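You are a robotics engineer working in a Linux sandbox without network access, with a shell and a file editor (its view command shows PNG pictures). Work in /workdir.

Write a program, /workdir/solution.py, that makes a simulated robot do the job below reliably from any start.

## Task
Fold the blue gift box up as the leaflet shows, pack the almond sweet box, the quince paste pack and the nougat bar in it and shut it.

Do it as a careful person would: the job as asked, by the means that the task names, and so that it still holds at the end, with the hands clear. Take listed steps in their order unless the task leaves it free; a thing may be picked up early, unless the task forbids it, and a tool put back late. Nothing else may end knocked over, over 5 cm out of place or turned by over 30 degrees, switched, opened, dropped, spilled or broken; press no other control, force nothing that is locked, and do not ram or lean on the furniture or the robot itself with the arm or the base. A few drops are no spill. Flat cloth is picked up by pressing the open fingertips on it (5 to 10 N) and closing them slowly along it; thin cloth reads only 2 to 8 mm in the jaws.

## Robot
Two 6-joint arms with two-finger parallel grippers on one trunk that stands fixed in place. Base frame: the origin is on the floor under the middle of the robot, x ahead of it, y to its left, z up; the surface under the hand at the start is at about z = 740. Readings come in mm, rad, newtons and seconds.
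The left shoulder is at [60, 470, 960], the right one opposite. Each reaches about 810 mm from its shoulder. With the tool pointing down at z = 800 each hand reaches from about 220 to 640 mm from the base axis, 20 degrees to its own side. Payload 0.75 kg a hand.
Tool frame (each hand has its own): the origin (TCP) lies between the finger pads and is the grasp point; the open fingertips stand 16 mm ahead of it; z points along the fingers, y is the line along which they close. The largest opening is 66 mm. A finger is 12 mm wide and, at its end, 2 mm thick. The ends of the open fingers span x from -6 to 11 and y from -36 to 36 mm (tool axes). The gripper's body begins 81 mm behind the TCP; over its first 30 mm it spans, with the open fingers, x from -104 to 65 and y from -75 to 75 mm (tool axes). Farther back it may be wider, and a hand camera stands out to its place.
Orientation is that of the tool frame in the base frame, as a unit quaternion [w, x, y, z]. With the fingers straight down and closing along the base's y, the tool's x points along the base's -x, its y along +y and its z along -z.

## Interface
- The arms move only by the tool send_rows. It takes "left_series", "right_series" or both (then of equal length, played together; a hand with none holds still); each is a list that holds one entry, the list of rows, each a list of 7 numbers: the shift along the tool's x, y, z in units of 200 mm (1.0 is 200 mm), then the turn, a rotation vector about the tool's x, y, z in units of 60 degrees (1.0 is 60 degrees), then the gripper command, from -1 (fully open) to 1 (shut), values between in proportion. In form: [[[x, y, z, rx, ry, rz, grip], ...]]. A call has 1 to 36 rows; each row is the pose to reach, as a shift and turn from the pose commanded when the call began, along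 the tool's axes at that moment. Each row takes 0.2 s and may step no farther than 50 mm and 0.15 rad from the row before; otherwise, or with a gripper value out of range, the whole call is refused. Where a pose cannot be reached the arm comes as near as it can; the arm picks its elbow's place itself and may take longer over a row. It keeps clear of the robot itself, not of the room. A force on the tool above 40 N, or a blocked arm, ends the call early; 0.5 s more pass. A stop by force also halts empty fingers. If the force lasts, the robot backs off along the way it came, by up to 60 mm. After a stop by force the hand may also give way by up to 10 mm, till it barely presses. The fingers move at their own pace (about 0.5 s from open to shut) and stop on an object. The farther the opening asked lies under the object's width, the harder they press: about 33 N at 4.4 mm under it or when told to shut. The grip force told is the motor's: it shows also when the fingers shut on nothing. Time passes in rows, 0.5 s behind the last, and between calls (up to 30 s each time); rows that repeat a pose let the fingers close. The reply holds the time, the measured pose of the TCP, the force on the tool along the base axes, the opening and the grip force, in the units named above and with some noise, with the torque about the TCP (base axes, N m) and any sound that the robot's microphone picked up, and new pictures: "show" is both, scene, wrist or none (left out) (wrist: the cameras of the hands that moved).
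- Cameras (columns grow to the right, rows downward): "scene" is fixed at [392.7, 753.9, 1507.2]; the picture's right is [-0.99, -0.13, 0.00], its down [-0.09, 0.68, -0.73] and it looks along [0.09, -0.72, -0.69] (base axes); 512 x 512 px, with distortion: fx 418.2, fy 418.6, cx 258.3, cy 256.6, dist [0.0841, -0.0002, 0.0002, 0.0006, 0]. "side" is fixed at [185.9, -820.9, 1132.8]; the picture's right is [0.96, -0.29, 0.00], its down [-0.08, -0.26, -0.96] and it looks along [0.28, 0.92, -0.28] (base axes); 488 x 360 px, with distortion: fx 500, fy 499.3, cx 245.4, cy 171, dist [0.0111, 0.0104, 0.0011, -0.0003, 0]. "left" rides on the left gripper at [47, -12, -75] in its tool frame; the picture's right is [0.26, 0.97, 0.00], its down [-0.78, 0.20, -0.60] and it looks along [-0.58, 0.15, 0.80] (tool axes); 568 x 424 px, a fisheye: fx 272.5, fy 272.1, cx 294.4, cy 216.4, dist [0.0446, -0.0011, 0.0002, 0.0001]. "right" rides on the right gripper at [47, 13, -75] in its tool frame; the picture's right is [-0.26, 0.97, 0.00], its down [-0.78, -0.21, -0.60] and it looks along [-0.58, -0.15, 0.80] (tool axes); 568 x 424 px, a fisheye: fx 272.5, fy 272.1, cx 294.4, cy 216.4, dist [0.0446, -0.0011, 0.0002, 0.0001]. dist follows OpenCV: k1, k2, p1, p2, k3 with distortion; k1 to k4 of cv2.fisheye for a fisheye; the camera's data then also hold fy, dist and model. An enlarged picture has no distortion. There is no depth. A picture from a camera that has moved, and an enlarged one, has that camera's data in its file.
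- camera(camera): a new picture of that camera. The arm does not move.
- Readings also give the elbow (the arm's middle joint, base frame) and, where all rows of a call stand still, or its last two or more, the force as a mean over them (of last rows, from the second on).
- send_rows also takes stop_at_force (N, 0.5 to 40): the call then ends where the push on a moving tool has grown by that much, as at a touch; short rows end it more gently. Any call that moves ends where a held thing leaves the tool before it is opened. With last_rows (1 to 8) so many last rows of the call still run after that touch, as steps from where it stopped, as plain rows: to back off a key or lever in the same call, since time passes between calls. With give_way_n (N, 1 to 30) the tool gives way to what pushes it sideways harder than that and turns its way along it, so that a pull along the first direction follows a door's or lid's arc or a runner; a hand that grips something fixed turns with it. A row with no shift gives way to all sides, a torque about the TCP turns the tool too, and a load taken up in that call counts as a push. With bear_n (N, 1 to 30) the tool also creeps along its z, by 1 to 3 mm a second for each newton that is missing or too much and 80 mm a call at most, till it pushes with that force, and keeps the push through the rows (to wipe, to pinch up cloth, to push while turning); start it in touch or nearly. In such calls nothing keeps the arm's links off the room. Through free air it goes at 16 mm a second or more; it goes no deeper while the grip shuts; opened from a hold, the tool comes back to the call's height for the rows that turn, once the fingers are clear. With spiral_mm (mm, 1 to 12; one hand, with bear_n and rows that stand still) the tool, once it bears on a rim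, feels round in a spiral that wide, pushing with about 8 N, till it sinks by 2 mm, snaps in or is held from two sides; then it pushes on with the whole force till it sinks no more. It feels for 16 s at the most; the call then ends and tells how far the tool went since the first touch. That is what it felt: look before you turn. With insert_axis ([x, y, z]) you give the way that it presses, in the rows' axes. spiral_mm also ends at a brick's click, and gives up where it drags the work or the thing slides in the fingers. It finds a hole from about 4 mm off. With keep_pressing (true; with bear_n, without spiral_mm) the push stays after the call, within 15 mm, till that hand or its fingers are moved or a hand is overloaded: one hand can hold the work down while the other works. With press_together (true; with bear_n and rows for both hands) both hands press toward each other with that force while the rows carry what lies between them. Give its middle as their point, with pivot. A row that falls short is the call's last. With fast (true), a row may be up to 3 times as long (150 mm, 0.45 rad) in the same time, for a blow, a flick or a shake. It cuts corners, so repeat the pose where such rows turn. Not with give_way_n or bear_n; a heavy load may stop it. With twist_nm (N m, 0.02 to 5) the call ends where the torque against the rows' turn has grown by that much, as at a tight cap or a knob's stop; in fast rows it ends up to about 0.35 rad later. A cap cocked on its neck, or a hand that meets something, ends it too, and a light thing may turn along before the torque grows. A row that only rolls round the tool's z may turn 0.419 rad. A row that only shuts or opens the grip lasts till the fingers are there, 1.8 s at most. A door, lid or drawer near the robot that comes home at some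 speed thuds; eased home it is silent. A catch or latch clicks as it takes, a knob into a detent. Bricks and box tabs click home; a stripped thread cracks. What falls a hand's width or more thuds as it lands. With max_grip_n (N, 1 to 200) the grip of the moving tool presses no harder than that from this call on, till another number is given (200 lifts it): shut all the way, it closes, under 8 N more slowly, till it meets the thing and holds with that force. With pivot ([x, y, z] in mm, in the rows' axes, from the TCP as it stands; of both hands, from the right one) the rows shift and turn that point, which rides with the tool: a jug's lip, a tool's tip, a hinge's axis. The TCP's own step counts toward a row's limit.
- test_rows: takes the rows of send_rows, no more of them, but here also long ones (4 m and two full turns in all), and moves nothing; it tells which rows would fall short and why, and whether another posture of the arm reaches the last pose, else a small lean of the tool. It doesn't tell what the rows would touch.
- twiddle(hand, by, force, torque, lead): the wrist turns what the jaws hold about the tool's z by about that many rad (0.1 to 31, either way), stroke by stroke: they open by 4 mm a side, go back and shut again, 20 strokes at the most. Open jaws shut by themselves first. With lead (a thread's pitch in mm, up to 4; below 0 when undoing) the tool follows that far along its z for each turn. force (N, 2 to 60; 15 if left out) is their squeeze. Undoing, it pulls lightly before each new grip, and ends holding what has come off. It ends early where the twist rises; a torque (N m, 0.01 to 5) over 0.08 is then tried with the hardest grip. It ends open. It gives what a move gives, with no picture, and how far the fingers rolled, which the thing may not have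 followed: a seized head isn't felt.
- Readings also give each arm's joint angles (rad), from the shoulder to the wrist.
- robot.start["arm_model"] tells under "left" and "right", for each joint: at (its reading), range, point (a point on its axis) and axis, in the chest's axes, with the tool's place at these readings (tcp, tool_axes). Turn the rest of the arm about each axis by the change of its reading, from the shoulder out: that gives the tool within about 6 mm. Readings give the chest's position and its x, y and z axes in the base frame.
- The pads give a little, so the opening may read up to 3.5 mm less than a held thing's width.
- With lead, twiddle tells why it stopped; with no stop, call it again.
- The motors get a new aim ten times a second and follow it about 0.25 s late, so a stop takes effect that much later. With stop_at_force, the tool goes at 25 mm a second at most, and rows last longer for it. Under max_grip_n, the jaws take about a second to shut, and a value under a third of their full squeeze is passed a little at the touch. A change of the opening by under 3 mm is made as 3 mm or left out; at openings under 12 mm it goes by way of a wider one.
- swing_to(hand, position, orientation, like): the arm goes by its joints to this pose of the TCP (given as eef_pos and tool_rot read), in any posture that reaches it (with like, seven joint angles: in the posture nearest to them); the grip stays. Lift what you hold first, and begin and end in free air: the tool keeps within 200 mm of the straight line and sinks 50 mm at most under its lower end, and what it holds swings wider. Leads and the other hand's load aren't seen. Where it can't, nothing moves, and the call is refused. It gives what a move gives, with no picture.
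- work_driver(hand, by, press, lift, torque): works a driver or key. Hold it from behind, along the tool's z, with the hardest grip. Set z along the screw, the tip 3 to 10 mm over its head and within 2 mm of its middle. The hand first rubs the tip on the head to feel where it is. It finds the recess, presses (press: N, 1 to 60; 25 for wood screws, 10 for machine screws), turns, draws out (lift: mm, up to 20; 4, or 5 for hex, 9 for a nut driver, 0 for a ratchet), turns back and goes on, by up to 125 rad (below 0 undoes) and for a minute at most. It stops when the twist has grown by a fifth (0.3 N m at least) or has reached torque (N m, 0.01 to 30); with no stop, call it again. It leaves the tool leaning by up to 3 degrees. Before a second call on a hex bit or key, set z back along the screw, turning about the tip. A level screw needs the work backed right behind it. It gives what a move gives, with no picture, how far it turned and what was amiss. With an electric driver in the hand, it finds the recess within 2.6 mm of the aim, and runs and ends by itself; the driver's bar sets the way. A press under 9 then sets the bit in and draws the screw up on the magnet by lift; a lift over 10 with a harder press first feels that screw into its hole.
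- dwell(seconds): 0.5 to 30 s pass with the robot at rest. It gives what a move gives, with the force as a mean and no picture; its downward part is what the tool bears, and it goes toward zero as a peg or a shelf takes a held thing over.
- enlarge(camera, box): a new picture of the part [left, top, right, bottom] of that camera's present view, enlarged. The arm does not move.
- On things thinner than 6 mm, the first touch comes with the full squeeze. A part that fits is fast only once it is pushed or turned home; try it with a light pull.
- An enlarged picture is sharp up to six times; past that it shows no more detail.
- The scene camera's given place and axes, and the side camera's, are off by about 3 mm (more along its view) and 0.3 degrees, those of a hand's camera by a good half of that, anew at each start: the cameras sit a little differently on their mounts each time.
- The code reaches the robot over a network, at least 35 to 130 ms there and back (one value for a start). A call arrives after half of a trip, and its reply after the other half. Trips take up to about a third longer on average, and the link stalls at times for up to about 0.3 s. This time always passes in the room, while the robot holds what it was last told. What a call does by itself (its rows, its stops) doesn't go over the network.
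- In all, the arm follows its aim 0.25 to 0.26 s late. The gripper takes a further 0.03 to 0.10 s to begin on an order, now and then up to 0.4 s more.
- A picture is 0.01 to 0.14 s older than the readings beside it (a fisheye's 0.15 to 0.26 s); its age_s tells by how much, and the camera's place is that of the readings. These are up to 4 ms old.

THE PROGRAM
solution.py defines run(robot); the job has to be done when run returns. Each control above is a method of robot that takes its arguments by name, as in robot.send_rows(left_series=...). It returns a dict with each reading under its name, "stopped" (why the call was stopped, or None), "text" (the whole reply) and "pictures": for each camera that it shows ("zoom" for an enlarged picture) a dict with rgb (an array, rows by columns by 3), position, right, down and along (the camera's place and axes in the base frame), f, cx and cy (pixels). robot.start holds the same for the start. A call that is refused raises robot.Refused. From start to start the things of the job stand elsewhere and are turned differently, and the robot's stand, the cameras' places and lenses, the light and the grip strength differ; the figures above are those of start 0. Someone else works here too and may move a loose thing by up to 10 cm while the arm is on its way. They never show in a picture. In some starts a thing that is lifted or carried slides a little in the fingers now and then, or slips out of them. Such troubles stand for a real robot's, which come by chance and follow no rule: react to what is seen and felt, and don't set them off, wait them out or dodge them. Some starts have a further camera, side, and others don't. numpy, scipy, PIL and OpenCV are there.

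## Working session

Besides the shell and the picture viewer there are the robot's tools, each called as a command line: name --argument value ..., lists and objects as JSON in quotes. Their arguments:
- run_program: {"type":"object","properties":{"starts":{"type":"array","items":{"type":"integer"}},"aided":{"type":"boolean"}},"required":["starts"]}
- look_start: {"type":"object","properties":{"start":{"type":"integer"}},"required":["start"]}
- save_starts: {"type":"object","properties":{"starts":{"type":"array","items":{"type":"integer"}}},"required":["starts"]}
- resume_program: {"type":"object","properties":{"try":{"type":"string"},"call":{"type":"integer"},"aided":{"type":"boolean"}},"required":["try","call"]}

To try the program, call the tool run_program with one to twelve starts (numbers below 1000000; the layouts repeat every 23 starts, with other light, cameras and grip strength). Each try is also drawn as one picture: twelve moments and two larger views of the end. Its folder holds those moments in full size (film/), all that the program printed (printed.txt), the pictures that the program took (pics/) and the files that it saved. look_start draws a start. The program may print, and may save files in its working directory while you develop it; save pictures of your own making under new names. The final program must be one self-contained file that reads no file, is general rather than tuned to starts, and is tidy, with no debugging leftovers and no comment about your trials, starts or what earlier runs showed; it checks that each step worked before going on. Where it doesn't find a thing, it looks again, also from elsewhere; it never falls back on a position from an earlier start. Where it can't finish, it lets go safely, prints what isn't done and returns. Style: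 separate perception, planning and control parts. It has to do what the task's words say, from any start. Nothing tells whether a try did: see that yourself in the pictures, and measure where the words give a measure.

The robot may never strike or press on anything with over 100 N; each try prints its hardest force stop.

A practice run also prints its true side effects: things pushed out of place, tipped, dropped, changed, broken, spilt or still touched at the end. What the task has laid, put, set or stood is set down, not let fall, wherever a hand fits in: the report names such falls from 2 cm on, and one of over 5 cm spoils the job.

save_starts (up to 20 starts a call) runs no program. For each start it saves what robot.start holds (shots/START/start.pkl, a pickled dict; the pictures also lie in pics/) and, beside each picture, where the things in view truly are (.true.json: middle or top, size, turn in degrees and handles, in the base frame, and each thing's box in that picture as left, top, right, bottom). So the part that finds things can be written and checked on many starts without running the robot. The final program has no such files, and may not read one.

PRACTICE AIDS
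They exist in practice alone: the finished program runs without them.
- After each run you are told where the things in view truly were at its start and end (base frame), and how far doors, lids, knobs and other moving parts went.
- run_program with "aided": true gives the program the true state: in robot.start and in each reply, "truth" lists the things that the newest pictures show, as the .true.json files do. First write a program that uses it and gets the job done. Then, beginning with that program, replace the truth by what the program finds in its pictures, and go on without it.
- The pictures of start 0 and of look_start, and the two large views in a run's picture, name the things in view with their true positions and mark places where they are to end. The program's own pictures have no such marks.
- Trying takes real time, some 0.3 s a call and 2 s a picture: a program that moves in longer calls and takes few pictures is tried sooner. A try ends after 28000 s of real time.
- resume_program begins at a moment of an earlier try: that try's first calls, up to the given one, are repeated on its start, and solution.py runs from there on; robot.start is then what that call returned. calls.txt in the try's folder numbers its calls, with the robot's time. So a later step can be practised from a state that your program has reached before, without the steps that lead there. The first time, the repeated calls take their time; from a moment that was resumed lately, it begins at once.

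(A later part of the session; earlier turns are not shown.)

```bash
cd /workdir; cat src/arm.py src/plan.py
```

```text
# ---------------------------------------------------------------- control
JOINTS = [0, 1, 3, 4, 5, 6]
FULL_GAP = 66.0
TIP = 16.0
TIP_MIDDLE = 2.6
# How far friction keeps each joint from its aim (rad) when it moves up or down.
LAG_UP = np.array([-4.2, -6.7, -9.6, -2.5, 0.0, -5.5]) * 1e-3
LAG_DOWN = np.array([5.3, 17.0, 7.6, 3.5, 4.0, 6.0]) * 1e-3
STIFFNESS = np.array([80, 180, 180, 60, 80, 30]) * 1e3  # of the joints, N mm / rad


class Mishap(Exception):
    """A move that went wrong. The step may be tried again."""


class OutOfReach(Mishap):
    """A pose that the arm cannot take."""


class Trouble(Exception):
    """A step that cannot be completed."""


class Link:
    """The robot's controls, its latest readings, and the number of clicks that it has heard."""

    def __init__(self, robot):
        self.robot, self.readings, self.clicks = robot, dict(robot.start), 0

    def call(self, control, **arguments):
        try:
            reply = getattr(self.robot, control)(**arguments)
        except self.robot.Refused as refusal:
            raise Mishap(f"{control} was refused: {refusal}") from None
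        self.readings.update(reply)
        self.clicks += sum(line.count("click") for line in reply["text"].splitlines() if line.startswith("heard"))
        return reply

    def wait(self, seconds):
        self.call("dwell", seconds=seconds)


class Chain:
    """The kinematics of one arm."""

    def __init__(self, model, chest):
        self.at = np.array(model["at"])[JOINTS]
        self.range = np.array(model["range"])[JOINTS]
        self.points = np.array(model["point"])[JOINTS] + chest
        self.axes = np.array([unit(model["axis"][j]) for j in JOINTS])
        u, _, v = np.linalg.svd(np.array(model["tool_axes"]).T)
        self.home = frame(u @ v, np.array(model["tcp"]) + chest)

    def links(self, q):
        """The tool's pose, and each joint's point and axis."""
        rot, pos, points, axes = np.eye(3), np.zeros(3), [], []
        for p, a, d in zip(self.points, self.axes, q - self.at):
            points.append(rot @ p + pos)
            axes.append(rot @ a)
            rot = rot @ rot_of(a * d)
            pos = points[-1] - rot @ p
        return frame(rot, pos) @ self.home, np.array(points), np.array(axes)

    def pose(self, q):
        return self.links(q)[0]

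    def solve(self, pose, q):
        """The joint angles near q that give the pose, or come nearest to it."""
        q = np.array(q, float)
        for _ in range(40):
            now, points, axes = self.links(q)
            error = np.r_[pose[:3, 3] - now[:3, 3], 200 * vec_of(pose[:3, :3] @ now[:3, :3].T)]
            if np.abs(error).max() < 0.01:
                break
            jac = np.vstack([np.cross(axes, now[:3, 3] - points).T, 200 * axes.T])
            step = np.linalg.solve(jac.T @ jac + 4 * np.eye(6), jac.T @ error)
            q += step * min(1, 0.4 / np.abs(step).max())
            q[2] = max(q[2], 0.15)
        return q

    def posture(self, pose):
        """The joint angles for a pose, with the elbow up and the wrist not flipped."""
        q = self.solve(pose, self.at)
        if q[4] < 0:
            q = self.solve(pose, q * [1, 1, 1, 1, -1, 1] + [0, 0, 0, np.pi, 0, np.pi])
        return np.radians(wrap(np.degrees(q)))

    def reaches(self, pose, q):
        return (np.linalg.norm(self.pose(q)[:3, 3] - pose[:3, 3]) < 1
                and (q > self.range[:, 0] + 0.04).all() and (q < self.range[:, 1] - 0.04).all())


def spaced(start, goals, step, angle=0.11, least=1):
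    """Poses from start through the goals, at most step (mm) and angle (rad) apart."""
    out = []
    for goal in goals:
        length = np.linalg.norm(goal[:3, 3] - start[:3, 3])
        rotation = np.linalg.norm(vec_of(start[:3, :3].T @ goal[:3, :3]))
        n = max(1, least, int(np.ceil(max(length / step, rotation / angle))))
        out += [blend(start, goal, (i + 1) / n) for i in range(n)]
        start = goal
    return out


class Arm:
    """Moves one hand in true coordinates, allowing for joint offsets and friction."""

    def __init__(self, link, name):
        self.link, self.readings, self.name, self.side = link, link.readings, name, SIDE[name]
        self.chain = Chain(self.readings["arm_model"][name], np.array(self.readings["chest position"]))
        self.offset = np.zeros(6)
        self.mount = np.eye(4)
        self.camera = inv(self.read) @ Picture(self.readings["pictures"][name]).pose
        self.asked_gap = FULL_GAP
        self.other = None
        self.forget_aim()

    def forget_aim(self):
        self.sent, self.goal, self.push, self.lag = self.read, self.pose, np.zeros(3), np.zeros(6)

    def recalibrate(self, offset, mount):
        self.goal = self.chain.pose(self.chain.solve(self.goal, self.q + self.offset) - self.offset + offset)
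        self.offset, self.mount = offset, mount

    @property
    def read(self):
        w, x, y, z = self.readings[self.name + "_tool_rot"]
        return frame(Rotation.from_quat([x, y, z, w]).as_matrix(), self.readings[self.name + "_eef_pos"])

    @property
    def q(self):
        return self.chain.solve(self.read, np.array(self.readings[self.name + "_joint angles"])[JOINTS])

    @property
    def pose(self):
        return self.chain.pose(self.q + self.offset)

    @property
    def height(self):
        """Of the fingers' ends over the table."""
        return apply(self.goal, TIP * EZ)[2] - TABLE_Z

    @property
    def gap(self):
        return self.readings[self.name + "_finger_gap"]

    @property
    def squeeze(self):
        return self.readings[self.name + "_grasp_force"]

    @property
    def force(self):
        return np.array(self.readings[self.name + "_wrist_force"])

    def series(self, poses, gaps):
        """This hand's argument of send_rows."""
        steps = [inv(self.sent) @ pose for pose in poses]
        return {self.name + "_series": [[[*(d[:3, 3] / 200).tolist(), *(vec_of(d[:3, :3]) / (np.pi / 3)).tolist(),
                                          float(1 - 2 * gap / FULL_GAP)] for d, gap in zip(steps, gaps)]]}

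    def send(self, poses, gaps, **options):
        stopped = self.link.call("send_rows", **self.series(poses, gaps), **options)["stopped"]
        self.sent = self.read if stopped else poses[-1]
        if stopped:
            push, self.push = self.push, np.zeros(3)
            self.other.press_again(0.85 if self.other.overloaded(stopped) else 1)
            self.push = push
        return stopped

    def lead(self, poses, pushes):
        """What to command so that the hand comes to the given poses and pushes so hard there."""
        q, lag, out = self.q, self.lag, []
        for pose, push in zip(poses, pushes):
            new = self.chain.solve(pose, q + self.offset) - self.offset
            _, points, axes = self.chain.links(new)
            down = LAG_DOWN.copy()
            down[1] += 7.5e-5 * (np.linalg.norm((points[4] - points[1])[:2]) - 430)
            bend = np.cross(axes, apply(pose, TIP * EZ) - points) @ push / STIFFNESS
            lag = lag + np.clip(np.abs(new - q) / 0.004, 0, 1) * (np.where(new > q, LAG_UP, down) - lag)
            q = new
            out.append(self.chain.pose(q + bend - lag))
        return out, lag

    def move(self, goals, step=35, gap=None, push=None, free=True, stay=0, carrying=False, **options):
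        """Goes along straight lines through the goals. A stop on the way is a Mishap.

        gap is the opening of the jaws and push the force of the fingertips, each one in all or
        one for each goal; free says that the hand ends in free air, so that its readings tell
        what was last commanded.
        """
        goals = [goals] if isinstance(goals, np.ndarray) else list(goals)
        widths = np.broadcast_to(self.asked_gap if gap is None else gap, len(goals))
        forces = np.broadcast_to(0.0 if push is None else push, (len(goals), 3))
        poses, gaps, pushes = [], [], []
        for goal, width, force in zip(goals, widths, forces):
            start, before = (poses[-1], pushes[-1]) if poses else (self.goal, self.push)
            part = spaced(start, [goal], step, least=int(np.linalg.norm(force - before) / 3))
            poses += part
            gaps += [width] * len(part)
            pushes += list(np.linspace(before, force, len(part) + 1)[1:])
        for series in (poses, gaps, pushes):
            series += series[-1:] * stay
        stops = 0
        while poses:
            count = min(len(poses), 30)
            while True:
                led, lag = self.lead(poses[:count], pushes)
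                parts = [spaced(a, [b], 48, 0.145) for a, b in zip([self.sent] + led, led)]
                if sum(map(len, parts)) <= 36:
                    break
                count -= 3
            self.asked_gap = gaps[count - 1]
            stopped = self.send(sum(parts, []), [g for g, part in zip(gaps, parts) for _ in part], **options)
            if stopped:
                # Card that yields between the jaws is reported as a thing that has left them.
                stops += 1
                if carrying or stops > 8 or not ("left the tool" in stopped or self.other.overloaded(stopped)):
                    self.forget_aim()
                    raise Mishap(stopped)
                row = int(re.search(r"row (\d+)", stopped).group(1))
                count = int(np.searchsorted(np.cumsum([len(part) for part in parts]), row))
            else:
                self.goal, self.push, self.lag = poses[count - 1], pushes[count - 1], lag
                if free and push is None:
                    self.sent = blend(self.sent, self.chain.pose(self.q - lag), 0.7)
            poses, gaps, pushes = poses[count:], gaps[count:], pushes[count:]

    def overloaded(self, stopped):
        """Whether a stop is due to this hand's push."""
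        return self.push.any() and f"({self.name} hand): the force" in stopped

    def press_again(self, share):
        """A stop takes back the commands of both hands: this one takes up a share of its push again."""
        self.sent = self.read
        if self.push.any():
            push, self.push = share * self.push, np.zeros(3)
            self.move(self.goal, push=push)

    def bear(self, pose, force):
        """Sets the fingertips down at pose, and presses till force is read. Returns the push that this takes."""
        push = force / 3.5
        self.move([pose] * 2, push=[-2 * EZ, -push * EZ], step=3)
        push += np.clip(0.8 * (force - self.force[2]), -2, force / 2)
        self.move(pose, push=-push * EZ)
        return push

    def settle(self, within=1.5):
        for _ in range(2):
            if np.linalg.norm(self.pose[:3, 3] - self.goal[:3, 3]) > within:
                self.move(self.goal, stay=1)

    def route(self, goal):
        """Poses on the way to a goal in free air: the fingers on a straight line, the joints evenly."""
        first, last = self.q + self.offset, self.chain.posture(goal)
        if not self.chain.reaches(goal, last):
            raise OutOfReach(f"the {self.name} arm does not reach where it has to go")
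        start, way = self.goal, []
        n = 2 + int(max(np.abs(last - first).max() / 0.1, np.linalg.norm(goal[:3, 3] - start[:3, 3]) / 33))
        for s in np.linspace(0, 1, n):
            pose = self.chain.pose((1 - s) * first + s * last)
            pose[:3, 3] = (1 - s) * start[:3, 3] + s * goal[:3, 3]
            way.append(pose)
        return way

    def jaws(self, gap, rows=3, **options):
        self.asked_gap = gap
        self.send([self.sent] * rows, [gap] * rows, **options)

    def bodies(self):
        """The corners of convex bodies that cover the hand and the end of the forearm."""
        pose, points, _ = self.chain.links(self.q + self.offset)
        forearm = [cuboid(p - 45, p + 45) for p in (points[4], points[4] + 180 * unit(points[2] - points[4]))]
        parts = [finger_corners(self.gap + 4, side) for side in (1, -1)] + [
            cuboid((-30, -80, -100), (62, 80, -68)), cuboid((-130, -28, -140), (30, 28, -85)),
            cuboid((-42, -42, -240), (42, 42, -90))]
        return [apply(pose, part) for part in parts] + [np.vstack(forearm)]

    def look(self):
        """A picture from the hand's camera, with the camera's true pose."""
        self.link.wait(0.5)
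        picture = Picture(self.link.call("camera", camera=self.name)["pictures"][self.name])
        picture.hand, picture.q, picture.given = self.name, self.q, picture.pose
        picture.tool, picture.gap = self.pose, self.gap
        picture.pose = self.camera_pose(picture.q, picture.given, self.offset, self.mount)
        return picture

    def camera_pose(self, q, given, offset, mount):
        return self.chain.pose(q + offset) @ inv(self.chain.pose(q)) @ given @ mount


def move_together(ways, pushes):
    """Moves the arms in step. Both map each arm to a list; the poses lie close together."""
    link, count = next(iter(ways)).link, len(next(iter(ways.values())))
    for part in (slice(first, first + 30) for first in range(0, count, 30)):
        series, led = {}, {}
        for arm, way in ways.items():
            led[arm], arm.lag = arm.lead(way[part], pushes[arm][part])
        lead_in = max(len(spaced(arm.sent, led[arm][:1], 45, 0.14)) for arm in ways)
        for arm, way in ways.items():
            rows = spaced(arm.sent, led[arm][:1], 45, 0.14, lead_in) + led[arm][1:]
            series.update(arm.series(rows, [arm.asked_gap] * len(rows)))
            arm.sent, arm.goal, arm.push = rows[-1], way[part][-1], pushes[arm][part][-1]
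        stopped = link.call("send_rows", **series)["stopped"]
        if stopped:
            for arm in ways:
                arm.forget_aim()
            raise Mishap(stopped)


# ---------------------------------------------------------------- planning
# Hand poses are worked out in the box frame for the left hand, and mirrored for the right.
MIRROR = np.diag([1.0, -1.0, 1.0, 1.0])


def for_hand(hand, pose):
    return pose if hand == "left" else MIRROR @ pose @ MIRROR


def tool_at(tip, z, y, across=0.0):
    """The pose with the fingers' ends at tip, or the point that far along the tool's y from them."""
    axes = aim(z, y)
    return frame(axes, np.asarray(tip, float) - axes @ [0, across, TIP])


def touching(spot, z, y):
    """The pose of shut fingers whose lowest corner is at spot."""
    axes = aim(z, y)
    corner = [TIP_MIDDLE - 6 * np.clip(5 * axes[2, 0], -1, 1), -1.5 * np.clip(5 * axes[2, 1], -1, 1), TIP]
    return frame(axes, np.asarray(spot, float) - axes @ corner)


def leaning(out, back=0.0):
    """The way the fingers point when the hand leans outwards, and towards the lid."""
    return unit([-np.tan(np.radians(back)), -np.tan(np.radians(out)), -1])


def rolled(out, back, roll):
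    """Tool axes for a leaning hand; roll 0 closes across the box, its camera on the near side."""
    return aim(leaning(out, back), [-sd(roll), cd(roll), 0])


def viewing(axes, target, distance):
< truncated lines 345-407 >
... fold(angles)[parent] @ frame(np.column_stack([np.cross(EZ, axis), -axis, EZ]), point + along * np.abs(axis))


# For the panels that are pried up: the place along the crease, the panel's length, and which finger is outside.
PRYING = {"left inner": (0, 62, 1), "right inner": (0, 62, -1), "front": (30, 62.8, -1), "tuck": (0, 56.4, 1)}


def prying(name, wide, angle, gap):
    """Jaws that were opened so wide across a panel, tilted about the inner finger's end."""
    along, length, flip = PRYING[name]
    foot = np.array([length + 4.5 - wide, 0, CARD / 2])
    upright = tool_at(foot, -EZ, flip * EX, -flip * gap / 2) @ frame(pos=[-TIP_MIDDLE, 0, 0])
    return crease(name, {}, along) @ turn(-EY, angle, foot) @ upright


def lifting(radius, angle, lean, gap=FULL_GAP, flip=1):
    """In a crease frame: the outer finger's end under the panel, which stands at that angle."""
    tip = radius * np.array([cd(angle), 0, sd(angle)]) + CARD / 2 * np.array([sd(angle), 0, -cd(angle)])
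    pose = tool_at(tip, [-sd(lean), 0, -cd(lean)], flip * np.array([cd(lean), 0, -sd(lean)]), flip * gap / 2)
    return pose @ frame(pos=[6 * np.clip(5 * pose[2, 0], -1, 1) - TIP_MIDDLE, 0, 0])


def raised(pose, by):
    return frame(pos=by * EZ) @ pose


def drawn_back(pose, by):
    return pose @ frame(pos=-by * EZ)


def pressing(spot, lean, towards, roll):
    """Shut fingers on spot, the hand leaning towards one azimuth and its camera at another."""
    z = -np.array([sd(lean) * cd(towards), sd(lean) * sd(towards), cd(lean)])
    return touching(spot, z, np.cross(z, [cd(roll), sd(roll), 0]))


def dragging(chain, spot):
    """Shut fingers on a spot of the table, leaning towards their shoulder the more the farther it is."""
    x, y, _ = chain.points[0] - spot
    azimuth = np.degrees(np.arctan2(y, x))
    return pressing(spot, np.interp(np.hypot(x, y), [330, 480, 730], [0, 8, 46]), azimuth, azimuth)


def drag_spots(chains, way, angles):
    """Where the left and the right fingertips stand on the flat blank to slide it along a way."""
    def merit(spots):
        poses = [[dragging(chain, spot) for chain, spot in zip(chains, apply(place, spots))]
                 for place in way[::4] + way[-1:]]
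        return min(min(*map(ease, chains, pair), room(*pair) / 4) for pair in poses)

    rights = [(-46, -73), (-5, -110), (35, -135)] + ([(0, -185)] if angles["right inner"] < 5 else [])
    return max((np.array([(*left, CARD), (*right, CARD)]) for left in ((112, 74), (170, 90)) for right in rights),
               key=merit)


def place_from(spots, points):
    """The blank's place when two spots of it are at these points."""
    (x0, y0, _), (x1, y1, _) = spots[0] - spots[1], points[0] - points[1]
    turned = turn(EZ, np.degrees(np.arctan2(y1, x1) - np.arctan2(y0, x0)))
    return levelled(frame(pos=np.mean(points, 0) - apply(turned, spots.mean(0))) @ turned)


def gripping(name, angles, spot, along, flip=1):
    """The jaws on both faces of a panel: their ends at spot of the blank, pointing along it."""
    pose = tool_at([*spot, CARD / 2], [*along, 0], flip * EZ) @ frame(pos=[-TIP_MIDDLE, 0, 0])
    return fold(angles)[name] @ pose


def lid_grip(back, slope, depth=90):
    return gripping("lid", {"back": back, "lid": slope - back}, (120 + depth, 0), (-1, 0), -1)


def under_tuck(tuck, depth, gap):
    """Open jaws, the lower finger so far under the tuck flap of the slightly lifted lid."""
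    grip = gripping("tuck", {"back": 12, "lid": 13, "tuck": tuck}, (286.4 - depth, 0), (-1, 0), -1)
    return grip @ frame(pos=[0, 1.5 - gap / 2, 0])


def sweep(*keys, step=7):
    """Values from the first tuple through the others, none changing by more than step."""
    keys = np.array(keys, float).reshape(len(keys), -1)
    parts = [np.linspace(a, b, int(np.abs(b - a).max() / step) + 2)[1:] for a, b in zip(keys, keys[1:])]
    return np.squeeze(np.vstack(parts), axis=1) if keys.shape[1] == 1 else np.vstack(parts)


# Balls (x, y, z, radius in the tool frame) that cover a hand with its jaws at any opening.
HAND_BALLS = np.array([(2, y, 6, 14) for y in (-30, -10, 10, 30)] + [(0, y, -40, 34) for y in (-34, 0, 34)]
                      + [(0, y, -84, 28) for y in (-58, -20, 20, 58)] + [(46, 0, -84, 28), (-98, 0, -112, 40)]
                      + [(0, 0, z, 40) for z in (-130, -170, -210)], float)


def room(pose, other):
    """The distance between two hands."""
    a, b, radii = apply(pose, HAND_BALLS[:, :3]), apply(other, HAND_BALLS[:, :3]), HAND_BALLS[:, 3]
    return (np.linalg.norm(a[:, None] - b, axis=2) - radii[:, None] - radii).min()


def box_points(box, angles):
    """Points along the edges of all panels."""
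    folded = fold(angles)
    return np.vstack([apply(box @ folded[name], [[*p, 0] for p, _ in edge_points(outline, 16)])
                      for name, (_, _, _, outline) in PANELS.items()])


def headroom(pose, obstacles, margin=18):
    """The least height of the TCP, over that place and with those axes, at which the hand is clear."""
    balls, radii = apply(pose, HAND_BALLS[:, :3]), HAND_BALLS[:, 3:] + margin
    spare = radii ** 2 - ((balls[:, None, :2] - obstacles[:, :2]) ** 2).sum(2)
    tops = np.where(spare > 0, obstacles[:, 2] + np.sqrt(np.abs(spare)), TABLE_Z + radii)
    return pose[2, 3] + (tops - balls[:, 2:]).max()


def arched(way, obstacles):
    """The way, raised where it has to be, so that it rises once and comes down once."""
    need = np.array([max(pose[2, 3], headroom(pose, obstacles)) for pose in way])
    need = np.maximum(need, np.maximum(np.r_[need[1:], 0], np.r_[0, need[:-1]]) - 15)
    heights = np.minimum(np.maximum.accumulate(need), np.maximum.accumulate(need[::-1])[::-1])
    return [raised(pose, height - pose[2, 3]) for pose, height in zip(way, heights)]


def at_side(side, pose):
    """In the box frame: a pose that is given in a side wall's crease frame."""
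    return for_hand(side, crease("left outer", {}, -5) @ pose)


def astride(side, x, z, lean, gap):
    """Open jaws across a side wall, the outer finger's end at (x, z) of its crease frame.

    On the left side the wrist's range asks for the hand turned half round. It then has to lean
    away from the lid as it comes upright.
    """
    pose = tool_at([x, 0, z], [-sd(lean), 0, -cd(lean)], [-cd(lean), 0, sd(lean)], -gap / 2)
    if side == "left":
        tilt = np.interp(lean, [15, 50], [22, 0])
        pose = frame(pos=-0.55 * tilt * EY) @ pose @ turn(EZ, 180) @ turn(EY, -tilt, TIP * EZ)
    return at_side(side, pose @ frame(pos=[-TIP_MIDDLE, 0, 0]))


def under_flap(side, outer, rim, inner, depth, lean, gap):
    """The outer finger's end under the inner wall, so far from its edge."""
    folded = fold({"left outer": outer, "left rim": rim, "left inner": inner})["left inner"]
    x, _, z = apply(inv(crease("left outer", {}, 0)) @ folded, [0, 220 - depth, 0])
    return astride(side, x, z, lean, gap)


# For each ear, keys of: its angle, the place of the touch (out from the crease, height on the wall),
# the hand's lean (outwards, towards the front), its roll and its opening. A high touch would tip
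# the wall inwards until the ear jams on the card below. The back ears differ in the way the hand
# rolls to clear the lid, for the sake of the wrist's range.
BACK_EAR = [(-62, 60, 5, 50, -3, 0, 66), (-54, 50, 5, 51, -3, 0, 66), (-40, 46, 5, 51, -4, 0, 66), (0, 46, 5, 48, -8, 0, 66), (30, 44, 9, 41, -2, 0, 46)]
FRONT_EAR = [(-62, 50, 5, 45, 10, 0, 60), (-40, 45, 5, 45, 10, 0, 56), (0, 46, 5, 45, 10, 0, 40),
             (30, 44, 8, 42, 5, 0, 34), (60, 41, 16, 42, 2, 0, 28), (85, 40, 19, 42, 0, 0, 22),
             (105, 40, 18, 45, -5, 0, 0), (150, 40, 18, 48, -12, 0, 0)]
EAR_PUSH = {"right front": FRONT_EAR, "left front": FRONT_EAR,
            "right back": BACK_EAR + [(60, 40, 17, 42, 5, 0, 30), (85, 39, 21, 42, 15, 0, 20),
                                      (105, 38, 20, 38, 26, 20, 0), (150, 39, 18, 30, 25, 90, 0)],
            "left back": BACK_EAR + [(60, 40, 17, 42, 5, -5, 30), (85, 39, 21, 43, 15, -25, 16),
                                     (105, 38, 20, 44, 21, -45, 0), (150, 39, 18, 44, 24, -55, 0)]}


def behind_ear(side, wall, wall_angle, angle):
    """The pose and opening with one fingertip low on the outer face of an ear at that angle."""
    name, end, keys = f"left {wall} ear", 1 if wall == "back" else -1, np.array(EAR_PUSH[f"{side} {wall}"])
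    radius, height, out, forward, roll, gap = (np.interp(angle, keys[:, 0], column) for column in keys.T[1:])
    ear, z = fold({wall: wall_angle, name: angle})[name], leaning(out, -forward)
    axes = aim(z, np.cross(z, EY)) @ rot_of(np.radians(roll) * EZ)
    towards = ear[:3, 2] @ axes - np.interp(angle, [20, 70], [1, 0]) * axes[2]
    corner = [TIP_MIDDLE + np.clip(18 * towards[0], -6, 6), end * np.sign(axes[0, 1]) * gap / 2, TIP]
    return for_hand(side, frame(axes, apply(ear, [end * (56.5 + height), 85 + radius, 0]) - axes @ corner)), gap


def butting(side, x, z, lean, roll=None):
    """Shut fingers with the middle of their flat ends at (x, z) of a side wall's crease frame,
    the ends lying across the crease."""
    roll = np.interp(lean, [20, 60], [-20, 0]) if roll is None else roll
    pose = tool_at([x, 0, z], [-sd(lean), 0, -cd(lean)], -EY) @ turn(EZ, roll)
    return at_side(side, pose @ frame(pos=[-TIP_MIDDLE, 0, 0]))


def front_grip(hand, v=-22):
    """The jaws on the front wall from above, the hand leaning to its own side."""
    return for_hand(hand, tool_at([-56.5, v, 43], leaning(33), -EX) @ frame(pos=[-TIP_MIDDLE, 0, 0]))


def side_grip():
    """The jaws on the finished right wall, from above."""
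    return for_hand("right", tool_at([-5, 85, 30], -EZ, -EY) @ frame(pos=[-TIP_MIDDLE, 0, 0]))


def tuck_grip(lid, tuck):
    """The jaws on the left corner of the tuck flap."""
    inwards = -np.array([cd(55), sd(55)])
    return gripping("tuck", {"back": 89, "lid": lid, "tuck": tuck}, (262.4, 49) + 16 * inwards, inwards)


def wing_grip(hand, lid, angle, rise=46):
    folded = {"back": 89, "lid": lid, "left wing": angle}
    return for_hand(hand, gripping("left wing", folded, (178, 100), (-sd(rise), -cd(rise)), -1))


def behind_wing(hand, lid, angle, radius, behind, gap, rise=26):
    """The front fingertip on the outer face of that hand's wing; the hand stands out to the side,
    so many degrees behind the lid's plane and risen along it."""
    folded = fold({"back": 89, "lid": lid, "left wing": angle})
    z = -folded["lid"][:3, :3] @ [sd(rise), cd(rise) * cd(behind), -cd(rise) * sd(behind)]
    y = -folded["lid"][:3, :3] @ [0, sd(behind), cd(behind)]
    pose = tool_at(apply(folded["left wing"], [186, 77.5 + radius, 0]), z, y, -gap / 2)
    return for_hand(hand, pose @ frame(pos=[-TIP_MIDDLE, 0, 0]))


def over_lid(spot, finger, lean, gap):
    """Open jaws over the lid's front edge, leaning to the front: the rear (1) or the front (-1)
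    fingertip at spot."""
    pose = tool_at(spot, [sd(lean), 0, -cd(lean)], EX, finger * gap / 2)
    return pose @ turn(EY, np.interp(lean, [-8, 12], [-22, 0]), TIP * EZ) @ frame(pos=[-TIP_MIDDLE, 0, 0])


def on_tuck(lid, tuck, lean, gap):
    return over_lid(apply(fold({"back": 89, "lid": lid, "tuck": tuck})["tuck"], [266, -12, 0]), -1, lean, gap)


def on_lid(lid, lean, gap):
    return over_lid(apply(fold({"back": 89, "lid": lid})["lid"], [194, -12, 0]), 1, lean, gap)


def backstop():
    """The side of the right hand's shut fingers against the top of the back wall."""
    return pressing([70, -20, 48], 62, -68, -50)


BOARD_HEIGHT = 12.0
# The parts of the table that are searched for an item, one after the other.
SEARCH = [(450, -210), (560, -210), (340, -210), (500, -30), (450, -380), (340, -40), (560, -350), (320, -340)]


def search_view(x, y):
    return for_hand("right", viewing(rolled(20 * (y > -100), 0, 0), [x, -y, TABLE_Z + 25], 280))


def item_grip(size):
    """The jaws on the long sides of an item, in its frame (under its middle, x along it)."""
    return tool_at([8, 0, size[2] - 11], [sd(24), 0, -cd(24)], EY) @ frame(pos=[-TIP_MIDDLE, 0, 0])


def ease(chain, pose):
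    """How far an arm at this pose is from its limits, from a straight wrist and from its stand (degrees)."""
    q = chain.posture(pose)
    if not chain.reaches(pose, q):
        return -90
    limits = np.degrees(np.minimum(q - chain.range[:, 0], chain.range[:, 1] - q))
    stand = (apply(pose, HAND_BALLS[:, :3])[:, 0] - HAND_BALLS[:, 3]).min() - 170
    return min(*limits, np.degrees(q[4]) - 14, stand / 2)


def picking(chain, place, size):
    """The hand's pose for an item: from one end or the other, tilted sideways as little as will do."""
    def merit(option):
        tilt, pose = option
        return min(*(ease(chain, at) for at in (pose, raised(pose, 60), drawn_back(pose, 65))), 7) - abs(tilt) / 4

    return max(((tilt, place @ turn(EZ, end) @ turn(EX, tilt, [0, 0, size[2] - 10]) @ item_grip(size))
                for end in (0, 180) for tilt in (0, 5, -5, 10, -10, 15, -15, 22, -22)), key=merit)[1]


def item_views(chain, place, size, obstacles):
    """Poses for a close look at an item. They differ in tilt, because a glossy label may glare."""
    first = inv(place) @ drawn_back(picking(chain, place, size), 65)
    tilts = [(EX, 0), (EX, 26), (EX, -26), (first[:3, 1], 24), (first[:3, 1], -20)]
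    poses = [place @ turn(axis, angle, size[2] * EZ) @ first for axis, angle in tilts]
    return [pose for pose in poses if ease(chain, pose) > -5 and headroom(pose, obstacles, 0) < pose[2, 3]]


# Where each item lies across the box, and how far over what is under it it is released. The last
# goes between the others: fingers that went down with it would spread them under the lid's wings.
PACKED = {"almond sweet box": (-39.5, 1.5), "quince paste pack": (42, 1.5), "nougat bar": (2.5, 12)}


def lies_in(box, place):
    return (np.abs(apply(inv(box), place[:3, 3])[:2]) < (56, 80)).all()


def setting_down(name, held, contents):
    """The hand's pose in the box frame for releasing an item that has the pose held in the tool frame.

    Near a side wall the item is tilted, so that the fingers clear the wall.
    """
    size, (v, height) = ITEMS[name].size, PACKED[name]
    tilt = np.sign(v) * np.interp(abs(v) + size[1] / 2, [46, 64], [0, 16])
    place = frame(pos=[1, v, 0]) @ turn(EX, tilt, [0, -np.sign(v) * size[1] / 2, 0])
    usual, level = place @ item_grip(size), place @ inv(held)
    pose = blend(usual, level, min(1, 0.17 / (1e-6 + np.linalg.norm(vec_of(usual[:3, :3].T @ level[:3, :3])))))
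    corners = apply(pose @ held, item_corners(name))
    floor = max([CARD] + [apply(other, item_corners(key))[:, 2].max() for key, other in contents.items()
                          if key != name and abs(other[1, 3] - v) < (size[1] + ITEMS[key].size[1]) / 2 - 4])
    shift = apply(place, item_corners(name)).mean(0) - corners.mean(0)
    return frame(pos=[*shift[:2], floor + height - corners[:, 2].min()]) @ pose
```

```bash
cd /workdir; cat src/work.py; sed -n 30,105p src/plan.py
```

```text
# ---------------------------------------------------------------- control: moves that all steps share
HOLD_FORCE = 26.0


class Hands:
    """Both arms, and what is known of the box."""

    def __init__(self, robot):
        self.link = Link(robot)
        self.left, self.right = Arm(self.link, "left"), Arm(self.link, "right")
        self.left.other, self.right.other = self.right, self.left
        self.box = on_table(350, 150, 0)
        self.angles = dict.fromkeys(PANELS, 0.0)  # of the creases, as expected after the last move
        self.seen = dict(self.angles)  # and as at the last look
        self.locked = set()  # panels that can no longer move
        self.stations = stations_for(self.box)
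        self.contents = {}  # the places, in the box frame, of the items that are packed or on their way
        self.pictures = []  # of the last look
        self.holder = None  # the arm that holds the box
        self.false_alarm = False

    def packed_bodies(self):
        return [apply(self.box @ place, item_corners(name, 3)) for name, place in self.contents.items()]

    def view(self, arm, hidden=()):
        return BoxView(arm.look(), [*arm.other.bodies(), *self.packed_bodies(), *hidden])

    def look(self):
        """Measures where the box is and how far its panels are folded."""
        held = self.holder is not None
        if self.holder is self.left:
            self.let_go()
        before = {name: angle for name, angle in self.seen.items() if abs(angle - self.angles[name]) > 10}
        free = [name for name in PANELS if name in before or abs(self.angles[name]) > 5 and name not in self.locked]
        views, agreement = [], 0
        for goal in box_views(self.left.chain, self.right.goal, self.box, self.angles):
            self.fly(self.left, goal, gap=FULL_GAP)
            views.append(self.view(self.left))
            if len(views) > 1:
                box, angles, agreement = track_box(views, self.box, self.angles, free, before, held)
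                if agreement > 0.9:
                    break
        if agreement < 0.7:
            raise Trouble("the box cannot be made out")
        self.false_alarm &= apart(box, self.box) < 8
        self.box, self.angles, self.seen = box, angles, dict(angles)
        self.pictures = [view.picture for view in views]

    def glance(self, arm, hidden=()):
        """Makes sure, just before a touch, that a box which no hand holds is still where it was."""
        if self.holder is None and not self.false_alarm:
            agreement, area = self.view(arm, hidden).agreement(self.box, self.angles)
            if area > 3000 and agreement < 0.8:
                self.false_alarm = True
                raise Mishap("the box seems to have been moved")
        self.false_alarm = False

    def fly(self, arm, goal, then=(), **options):
        """Takes a hand to a pose in free air, over the box and the board."""
        obstacles = np.vstack([box_points(self.box, self.angles), box_points(self.box, self.seen), BOARD_SIDE])
        arm.move([*arched(arm.route(goal), obstacles), goal, *then], **options)

    def approach(self, arm, before, pose, gap):
        """Takes a hand to a pose at the box, by way of one before it."""
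        self.fly(arm, before, gap=gap)
        self.glance(arm)
        arm.move(pose)

    def park(self, arm):
        if np.linalg.norm((arm.goal - parked(arm.name))[:3, 3]) > 20:
            self.fly(arm, parked(arm.name), gap=FULL_GAP)

    def take(self, arm, hold, gap=30, from_above=False):
        """Grips a panel; hold is the hand's pose in the box frame."""
        pose = self.box @ hold
        self.approach(arm, raised(pose, 50) if from_above else drawn_back(pose, 45), pose, gap)
        arm.settle()
        arm.jaws(0, rows=4)
        if not 1 < arm.gap < 13:
            raise Mishap("the jaws have not shut on the card")

    def release(self, arm, by):
        arm.jaws(30)
        arm.move(drawn_back(arm.goal, by))

    def lift_off(self, arm, by=90):
        arm.move([arm.goal, raised(arm.goal, 12), drawn_back(raised(arm.goal, 12), by)])

    def hold_down(self, arm, spot):
        """Presses the floor to the table with shut fingers, so that the box cannot slide."""
        if self.holder is not arm:
            self.make_room(arm)
            pose = self.box @ spot
            self.approach(arm, drawn_back(pose, 110), raised(pose, 6), 0)
            arm.bear(pose, HOLD_FORCE)
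            self.holder = arm

    def hold_front(self, arm, v=-22, force=8):
        """Grips the front wall and presses it down."""
        if self.holder is not arm:
            self.make_room(arm)
            self.take(arm, front_grip(arm.name, v), from_above=True)
            arm.move(arm.goal, push=-force * EZ)
            self.holder = arm

    def make_room(self, arm):
        self.let_go()
        self.park(arm.other)

    def let_go(self):
        """The hand that holds the box leaves it."""
        arm, self.holder = self.holder, None
        if arm is None:
            return
        if arm.height < 15:
            self.lift_off(arm)
        else:
            arm.move(arm.goal)
            arm.jaws(30)
            arm.move([raised(arm.goal, 40), frame(pos=60 * EZ - 10 * self.box[:3, 0]) @ arm.goal])
        if arm is self.right:
            self.park(arm)

    def withdraw(self):
        """After a mishap: a hand that was at work opens and backs away."""
        for arm in (self.left, self.right):
            if arm is not self.holder:
                arm.forget_aim()
                arm.jaws(np.clip(arm.gap + 12, 30, FULL_GAP), max_grip_n=200)
                for back, up in ((25, 5), (40, 25)) if arm.height < 200 else ():
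                    try:
                        arm.move(raised(drawn_back(arm.goal, back), up), step=12)
                    except Mishap:
                        arm.jaws(FULL_GAP)
        if self.holder is not self.right:
            self.park(self.right)

    def recover(self):
        for _ in range(3):
            try:
                self.withdraw()
                return self.look()
            except Mishap as mishap:
                print(f"Backing away: {mishap}")
        raise Trouble("the hands cannot get clear")

    def clear_hands(self):
        self.let_go()
        for arm in (self.left, self.right):
            self.park(arm)

    def give_up(self):
        """Lets go of everything, as far as that can be done."""
        for step in (self.withdraw, self.clear_hands):
            try:
                step()
            except (Mishap, Trouble) as trouble:
                print(f"Letting go: {trouble}")

    def drag(self, places):
        """Slides the flat blank under the fingertips of both hands."""
        way, ways, pushes = [self.box] + spaced(self.box, places, 12, 0.08), {}, {}
        spots = drag_spots((self.left.chain, self.right.chain), way, self.angles)
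        for arm, spot in zip((self.left, self.right), spots):
            track = np.array([apply(place, spot) for place in way])
            start, *ways[arm] = (dragging(arm.chain, point) for point in track)
            self.approach(arm, raised(start, 60), raised(start, 6), 0)
            push = arm.bear(start, 17)
            headings = [step / max(np.linalg.norm(step), 2) for step in np.diff(track, axis=0)]
            # Leaning fingers that are pushed ahead press harder by themselves.
            pushes[arm] = [5.5 * heading - push * np.clip(1 - 1.6 * heading @ pose[:3, 2], 0.5, 1) * EZ
                           for heading, pose in zip(headings, ways[arm])]
            self.holder = self.left
        self.holder = None
        try:
            move_together(ways, pushes)
        finally:
            self.box = place_from(spots, [apply(arm.pose, TIP * EZ) for arm in ways])
        move_together({arm: [raised(arm.goal, up) for up in (0, 0, 5, 12, 30)] for arm in ways},
                      {arm: [share * arm.push[2] * EZ for share in (1, 0.3, 0, 0, 0)] for arm in ways})
        self.park(self.right)

    def slide(self, arm, hold, places):
        """Grips a wall from above, and leads the box over the table."""
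        self.take(arm, hold, gap=34, from_above=True)
        try:
            arm.move([place @ hold for place in spaced(self.box, places, 25, 0.1)], stay=1, carrying=True)
        finally:
            self.box = levelled(arm.pose @ inv(hold))
        self.holder = arm
        self.let_go()

    def bring(self, station, near):
        """Brings the box to a station, unless it is so near there, by whatever can be held of it so far."""
        flat, covered = self.angles["front"] < 45, self.contents and self.angles["lid"] > -8
        for tolerance in (near, 10, 12, 16, 20):
            places = way_to(self.stations[station], self.box)
            if covered or apart(self.box, places[-1]) < tolerance * (1.6 if flat else 1):
                return
            if "left outer" in self.locked:
                self.make_room(self.right)
                self.slide(self.right, front_grip("right", 25), places)
            else:
                self.make_room(self.left)
                if "right outer" in self.locked:
                    self.slide(self.left, side_grip(), places)
                elif flat:
                    self.drag(places)
                else:
                    self.slide(self.left, gripping("front", self.angles, (-97, 35), (1, 0)), places)
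            self.look()
        raise Trouble("the box cannot be brought to where the hands reach it")
def rolled(out, back, roll):
    """Tool axes for a leaning hand; roll 0 closes across the box, its camera on the near side."""
    return aim(leaning(out, back), [-sd(roll), cd(roll), 0])


def viewing(axes, target, distance):
    """The pose with these tool axes from which the camera sees target clear of the fingers."""
    return frame(axes, np.asarray(target, float) - axes @ (distance * unit([-0.36, 0.1, 0.93]) + [47, -12, -75]))


def parked(hand):
    return for_hand(hand, frame(rolled(0, 0, 0), [300, 400, 1040]))


# (lean outwards, lean away from the robot, roll, distance) of the views that calibrate a hand.
SURVEY = {"left": [(0, 0, 0, 300), (35, 0, 0, 210), (30, 20, -50, 220), (0, -25, -90, 210),
                   (0, -20, 20, 220), (40, 0, 90, 230), (10, -10, 110, 200)],
          "right": [(30, 0, 0, 260), (45, 0, 10, 210), (40, 10, -50, 230), (15, -20, -90, 210),
                    (30, -25, 20, 220), (45, 0, 90, 230), (30, -15, 95, 210)]}


def survey_view(hand, index, box):
    y = np.clip(box[1, 3] + 20, 140, 220) if hand == "left" else -np.clip(box[1, 3] - 80, 20, 110)
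    *axes, distance = SURVEY[hand][index]
    return for_hand(hand, viewing(rolled(*axes), [380, y, TABLE_Z], distance))


def box_views(chain, other, box, angles):
    """Poses from which the left hand sees the whole box, clear of the other hand at its pose."""
    points = box_points(box, angles)
    middle = (points.min(0) + points.max(0)) / 2
    distance = 150 + 0.72 * np.linalg.norm(points - middle, axis=1).max()
    for out, back, roll in ((0, 0, 0), (38, 0, 0), (5, 10, -75), (25, -15, 60)):
        options = [viewing(rolled(out + more, back + away, roll), middle, distance)
                   for away in (0, 10, 20, -12) for more in (0, 10, 20)]
        yield max(options, key=lambda pose: min(ease(chain, pose), room(pose, other) / 4, 10))


def stations_for(blank):
    """Where the box has to stand for each part of the work, as (x, y, yaw), after the places on the way there.

    Edges are pried up against the table. That is sure to reach as far to the left as the blank did,
    and to be free as far to the right.
    """
    left = box_points(blank, {})[:, 1].max()
    flaps, ends = np.clip(left - 170, 155, 255), np.clip(left - 215, 108, 166)
    return {"flaps": [(340, flaps, np.interp(flaps, [155, 205], [-15, 0]))],
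            "ends": [(345, flaps, 30), (380, ends, 90)],
            "back": [(385, 105, 90)],
            "right": [(368, 218, 158)],
            "left": [(410, 225, 150), (425, 215, 90), (410, 190, 30), (400, 135, -14)],
            "packing": [(335, 110, 50)],
            "lid": [(340, 104, -12)]}


# Points over the part of the table where the board with the sweets stands.
BOARD_SIDE = np.array([(x, y, TABLE_Z + 35) for x in range(280, 640, 30) for y in range(-400, 30, 30)])


def way_to(station, box):
    *via, goal = station
    yaw = wrap(yaw_of(box) - 70) + 70
    return [on_table(*place) for place in via if (yaw - place[2]) * (place[2] - goal[2]) > 0] + [on_table(*goal)]


def crease(name, angles, along):
    """A frame on a panel's crease: x the way the unfolded panel lies, z its parent's inner side."""
    parent, point, axis, _ = PANELS[name]
    return fold(angles)[parent] @ frame(np.column_stack([np.cross(EZ, axis), -axis, EZ]), point + along * np.abs(axis))


# For the panels that are pried up: the place along the crease, the panel's length, and which finger is outside.
PRYING = {"left inner": (0, 62, 1), "right inner": (0, 62, -1), "front": (30, 62.8, -1), "tuck": (0, 56.4, 1)}


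def prying(name, wide, angle, gap):
```

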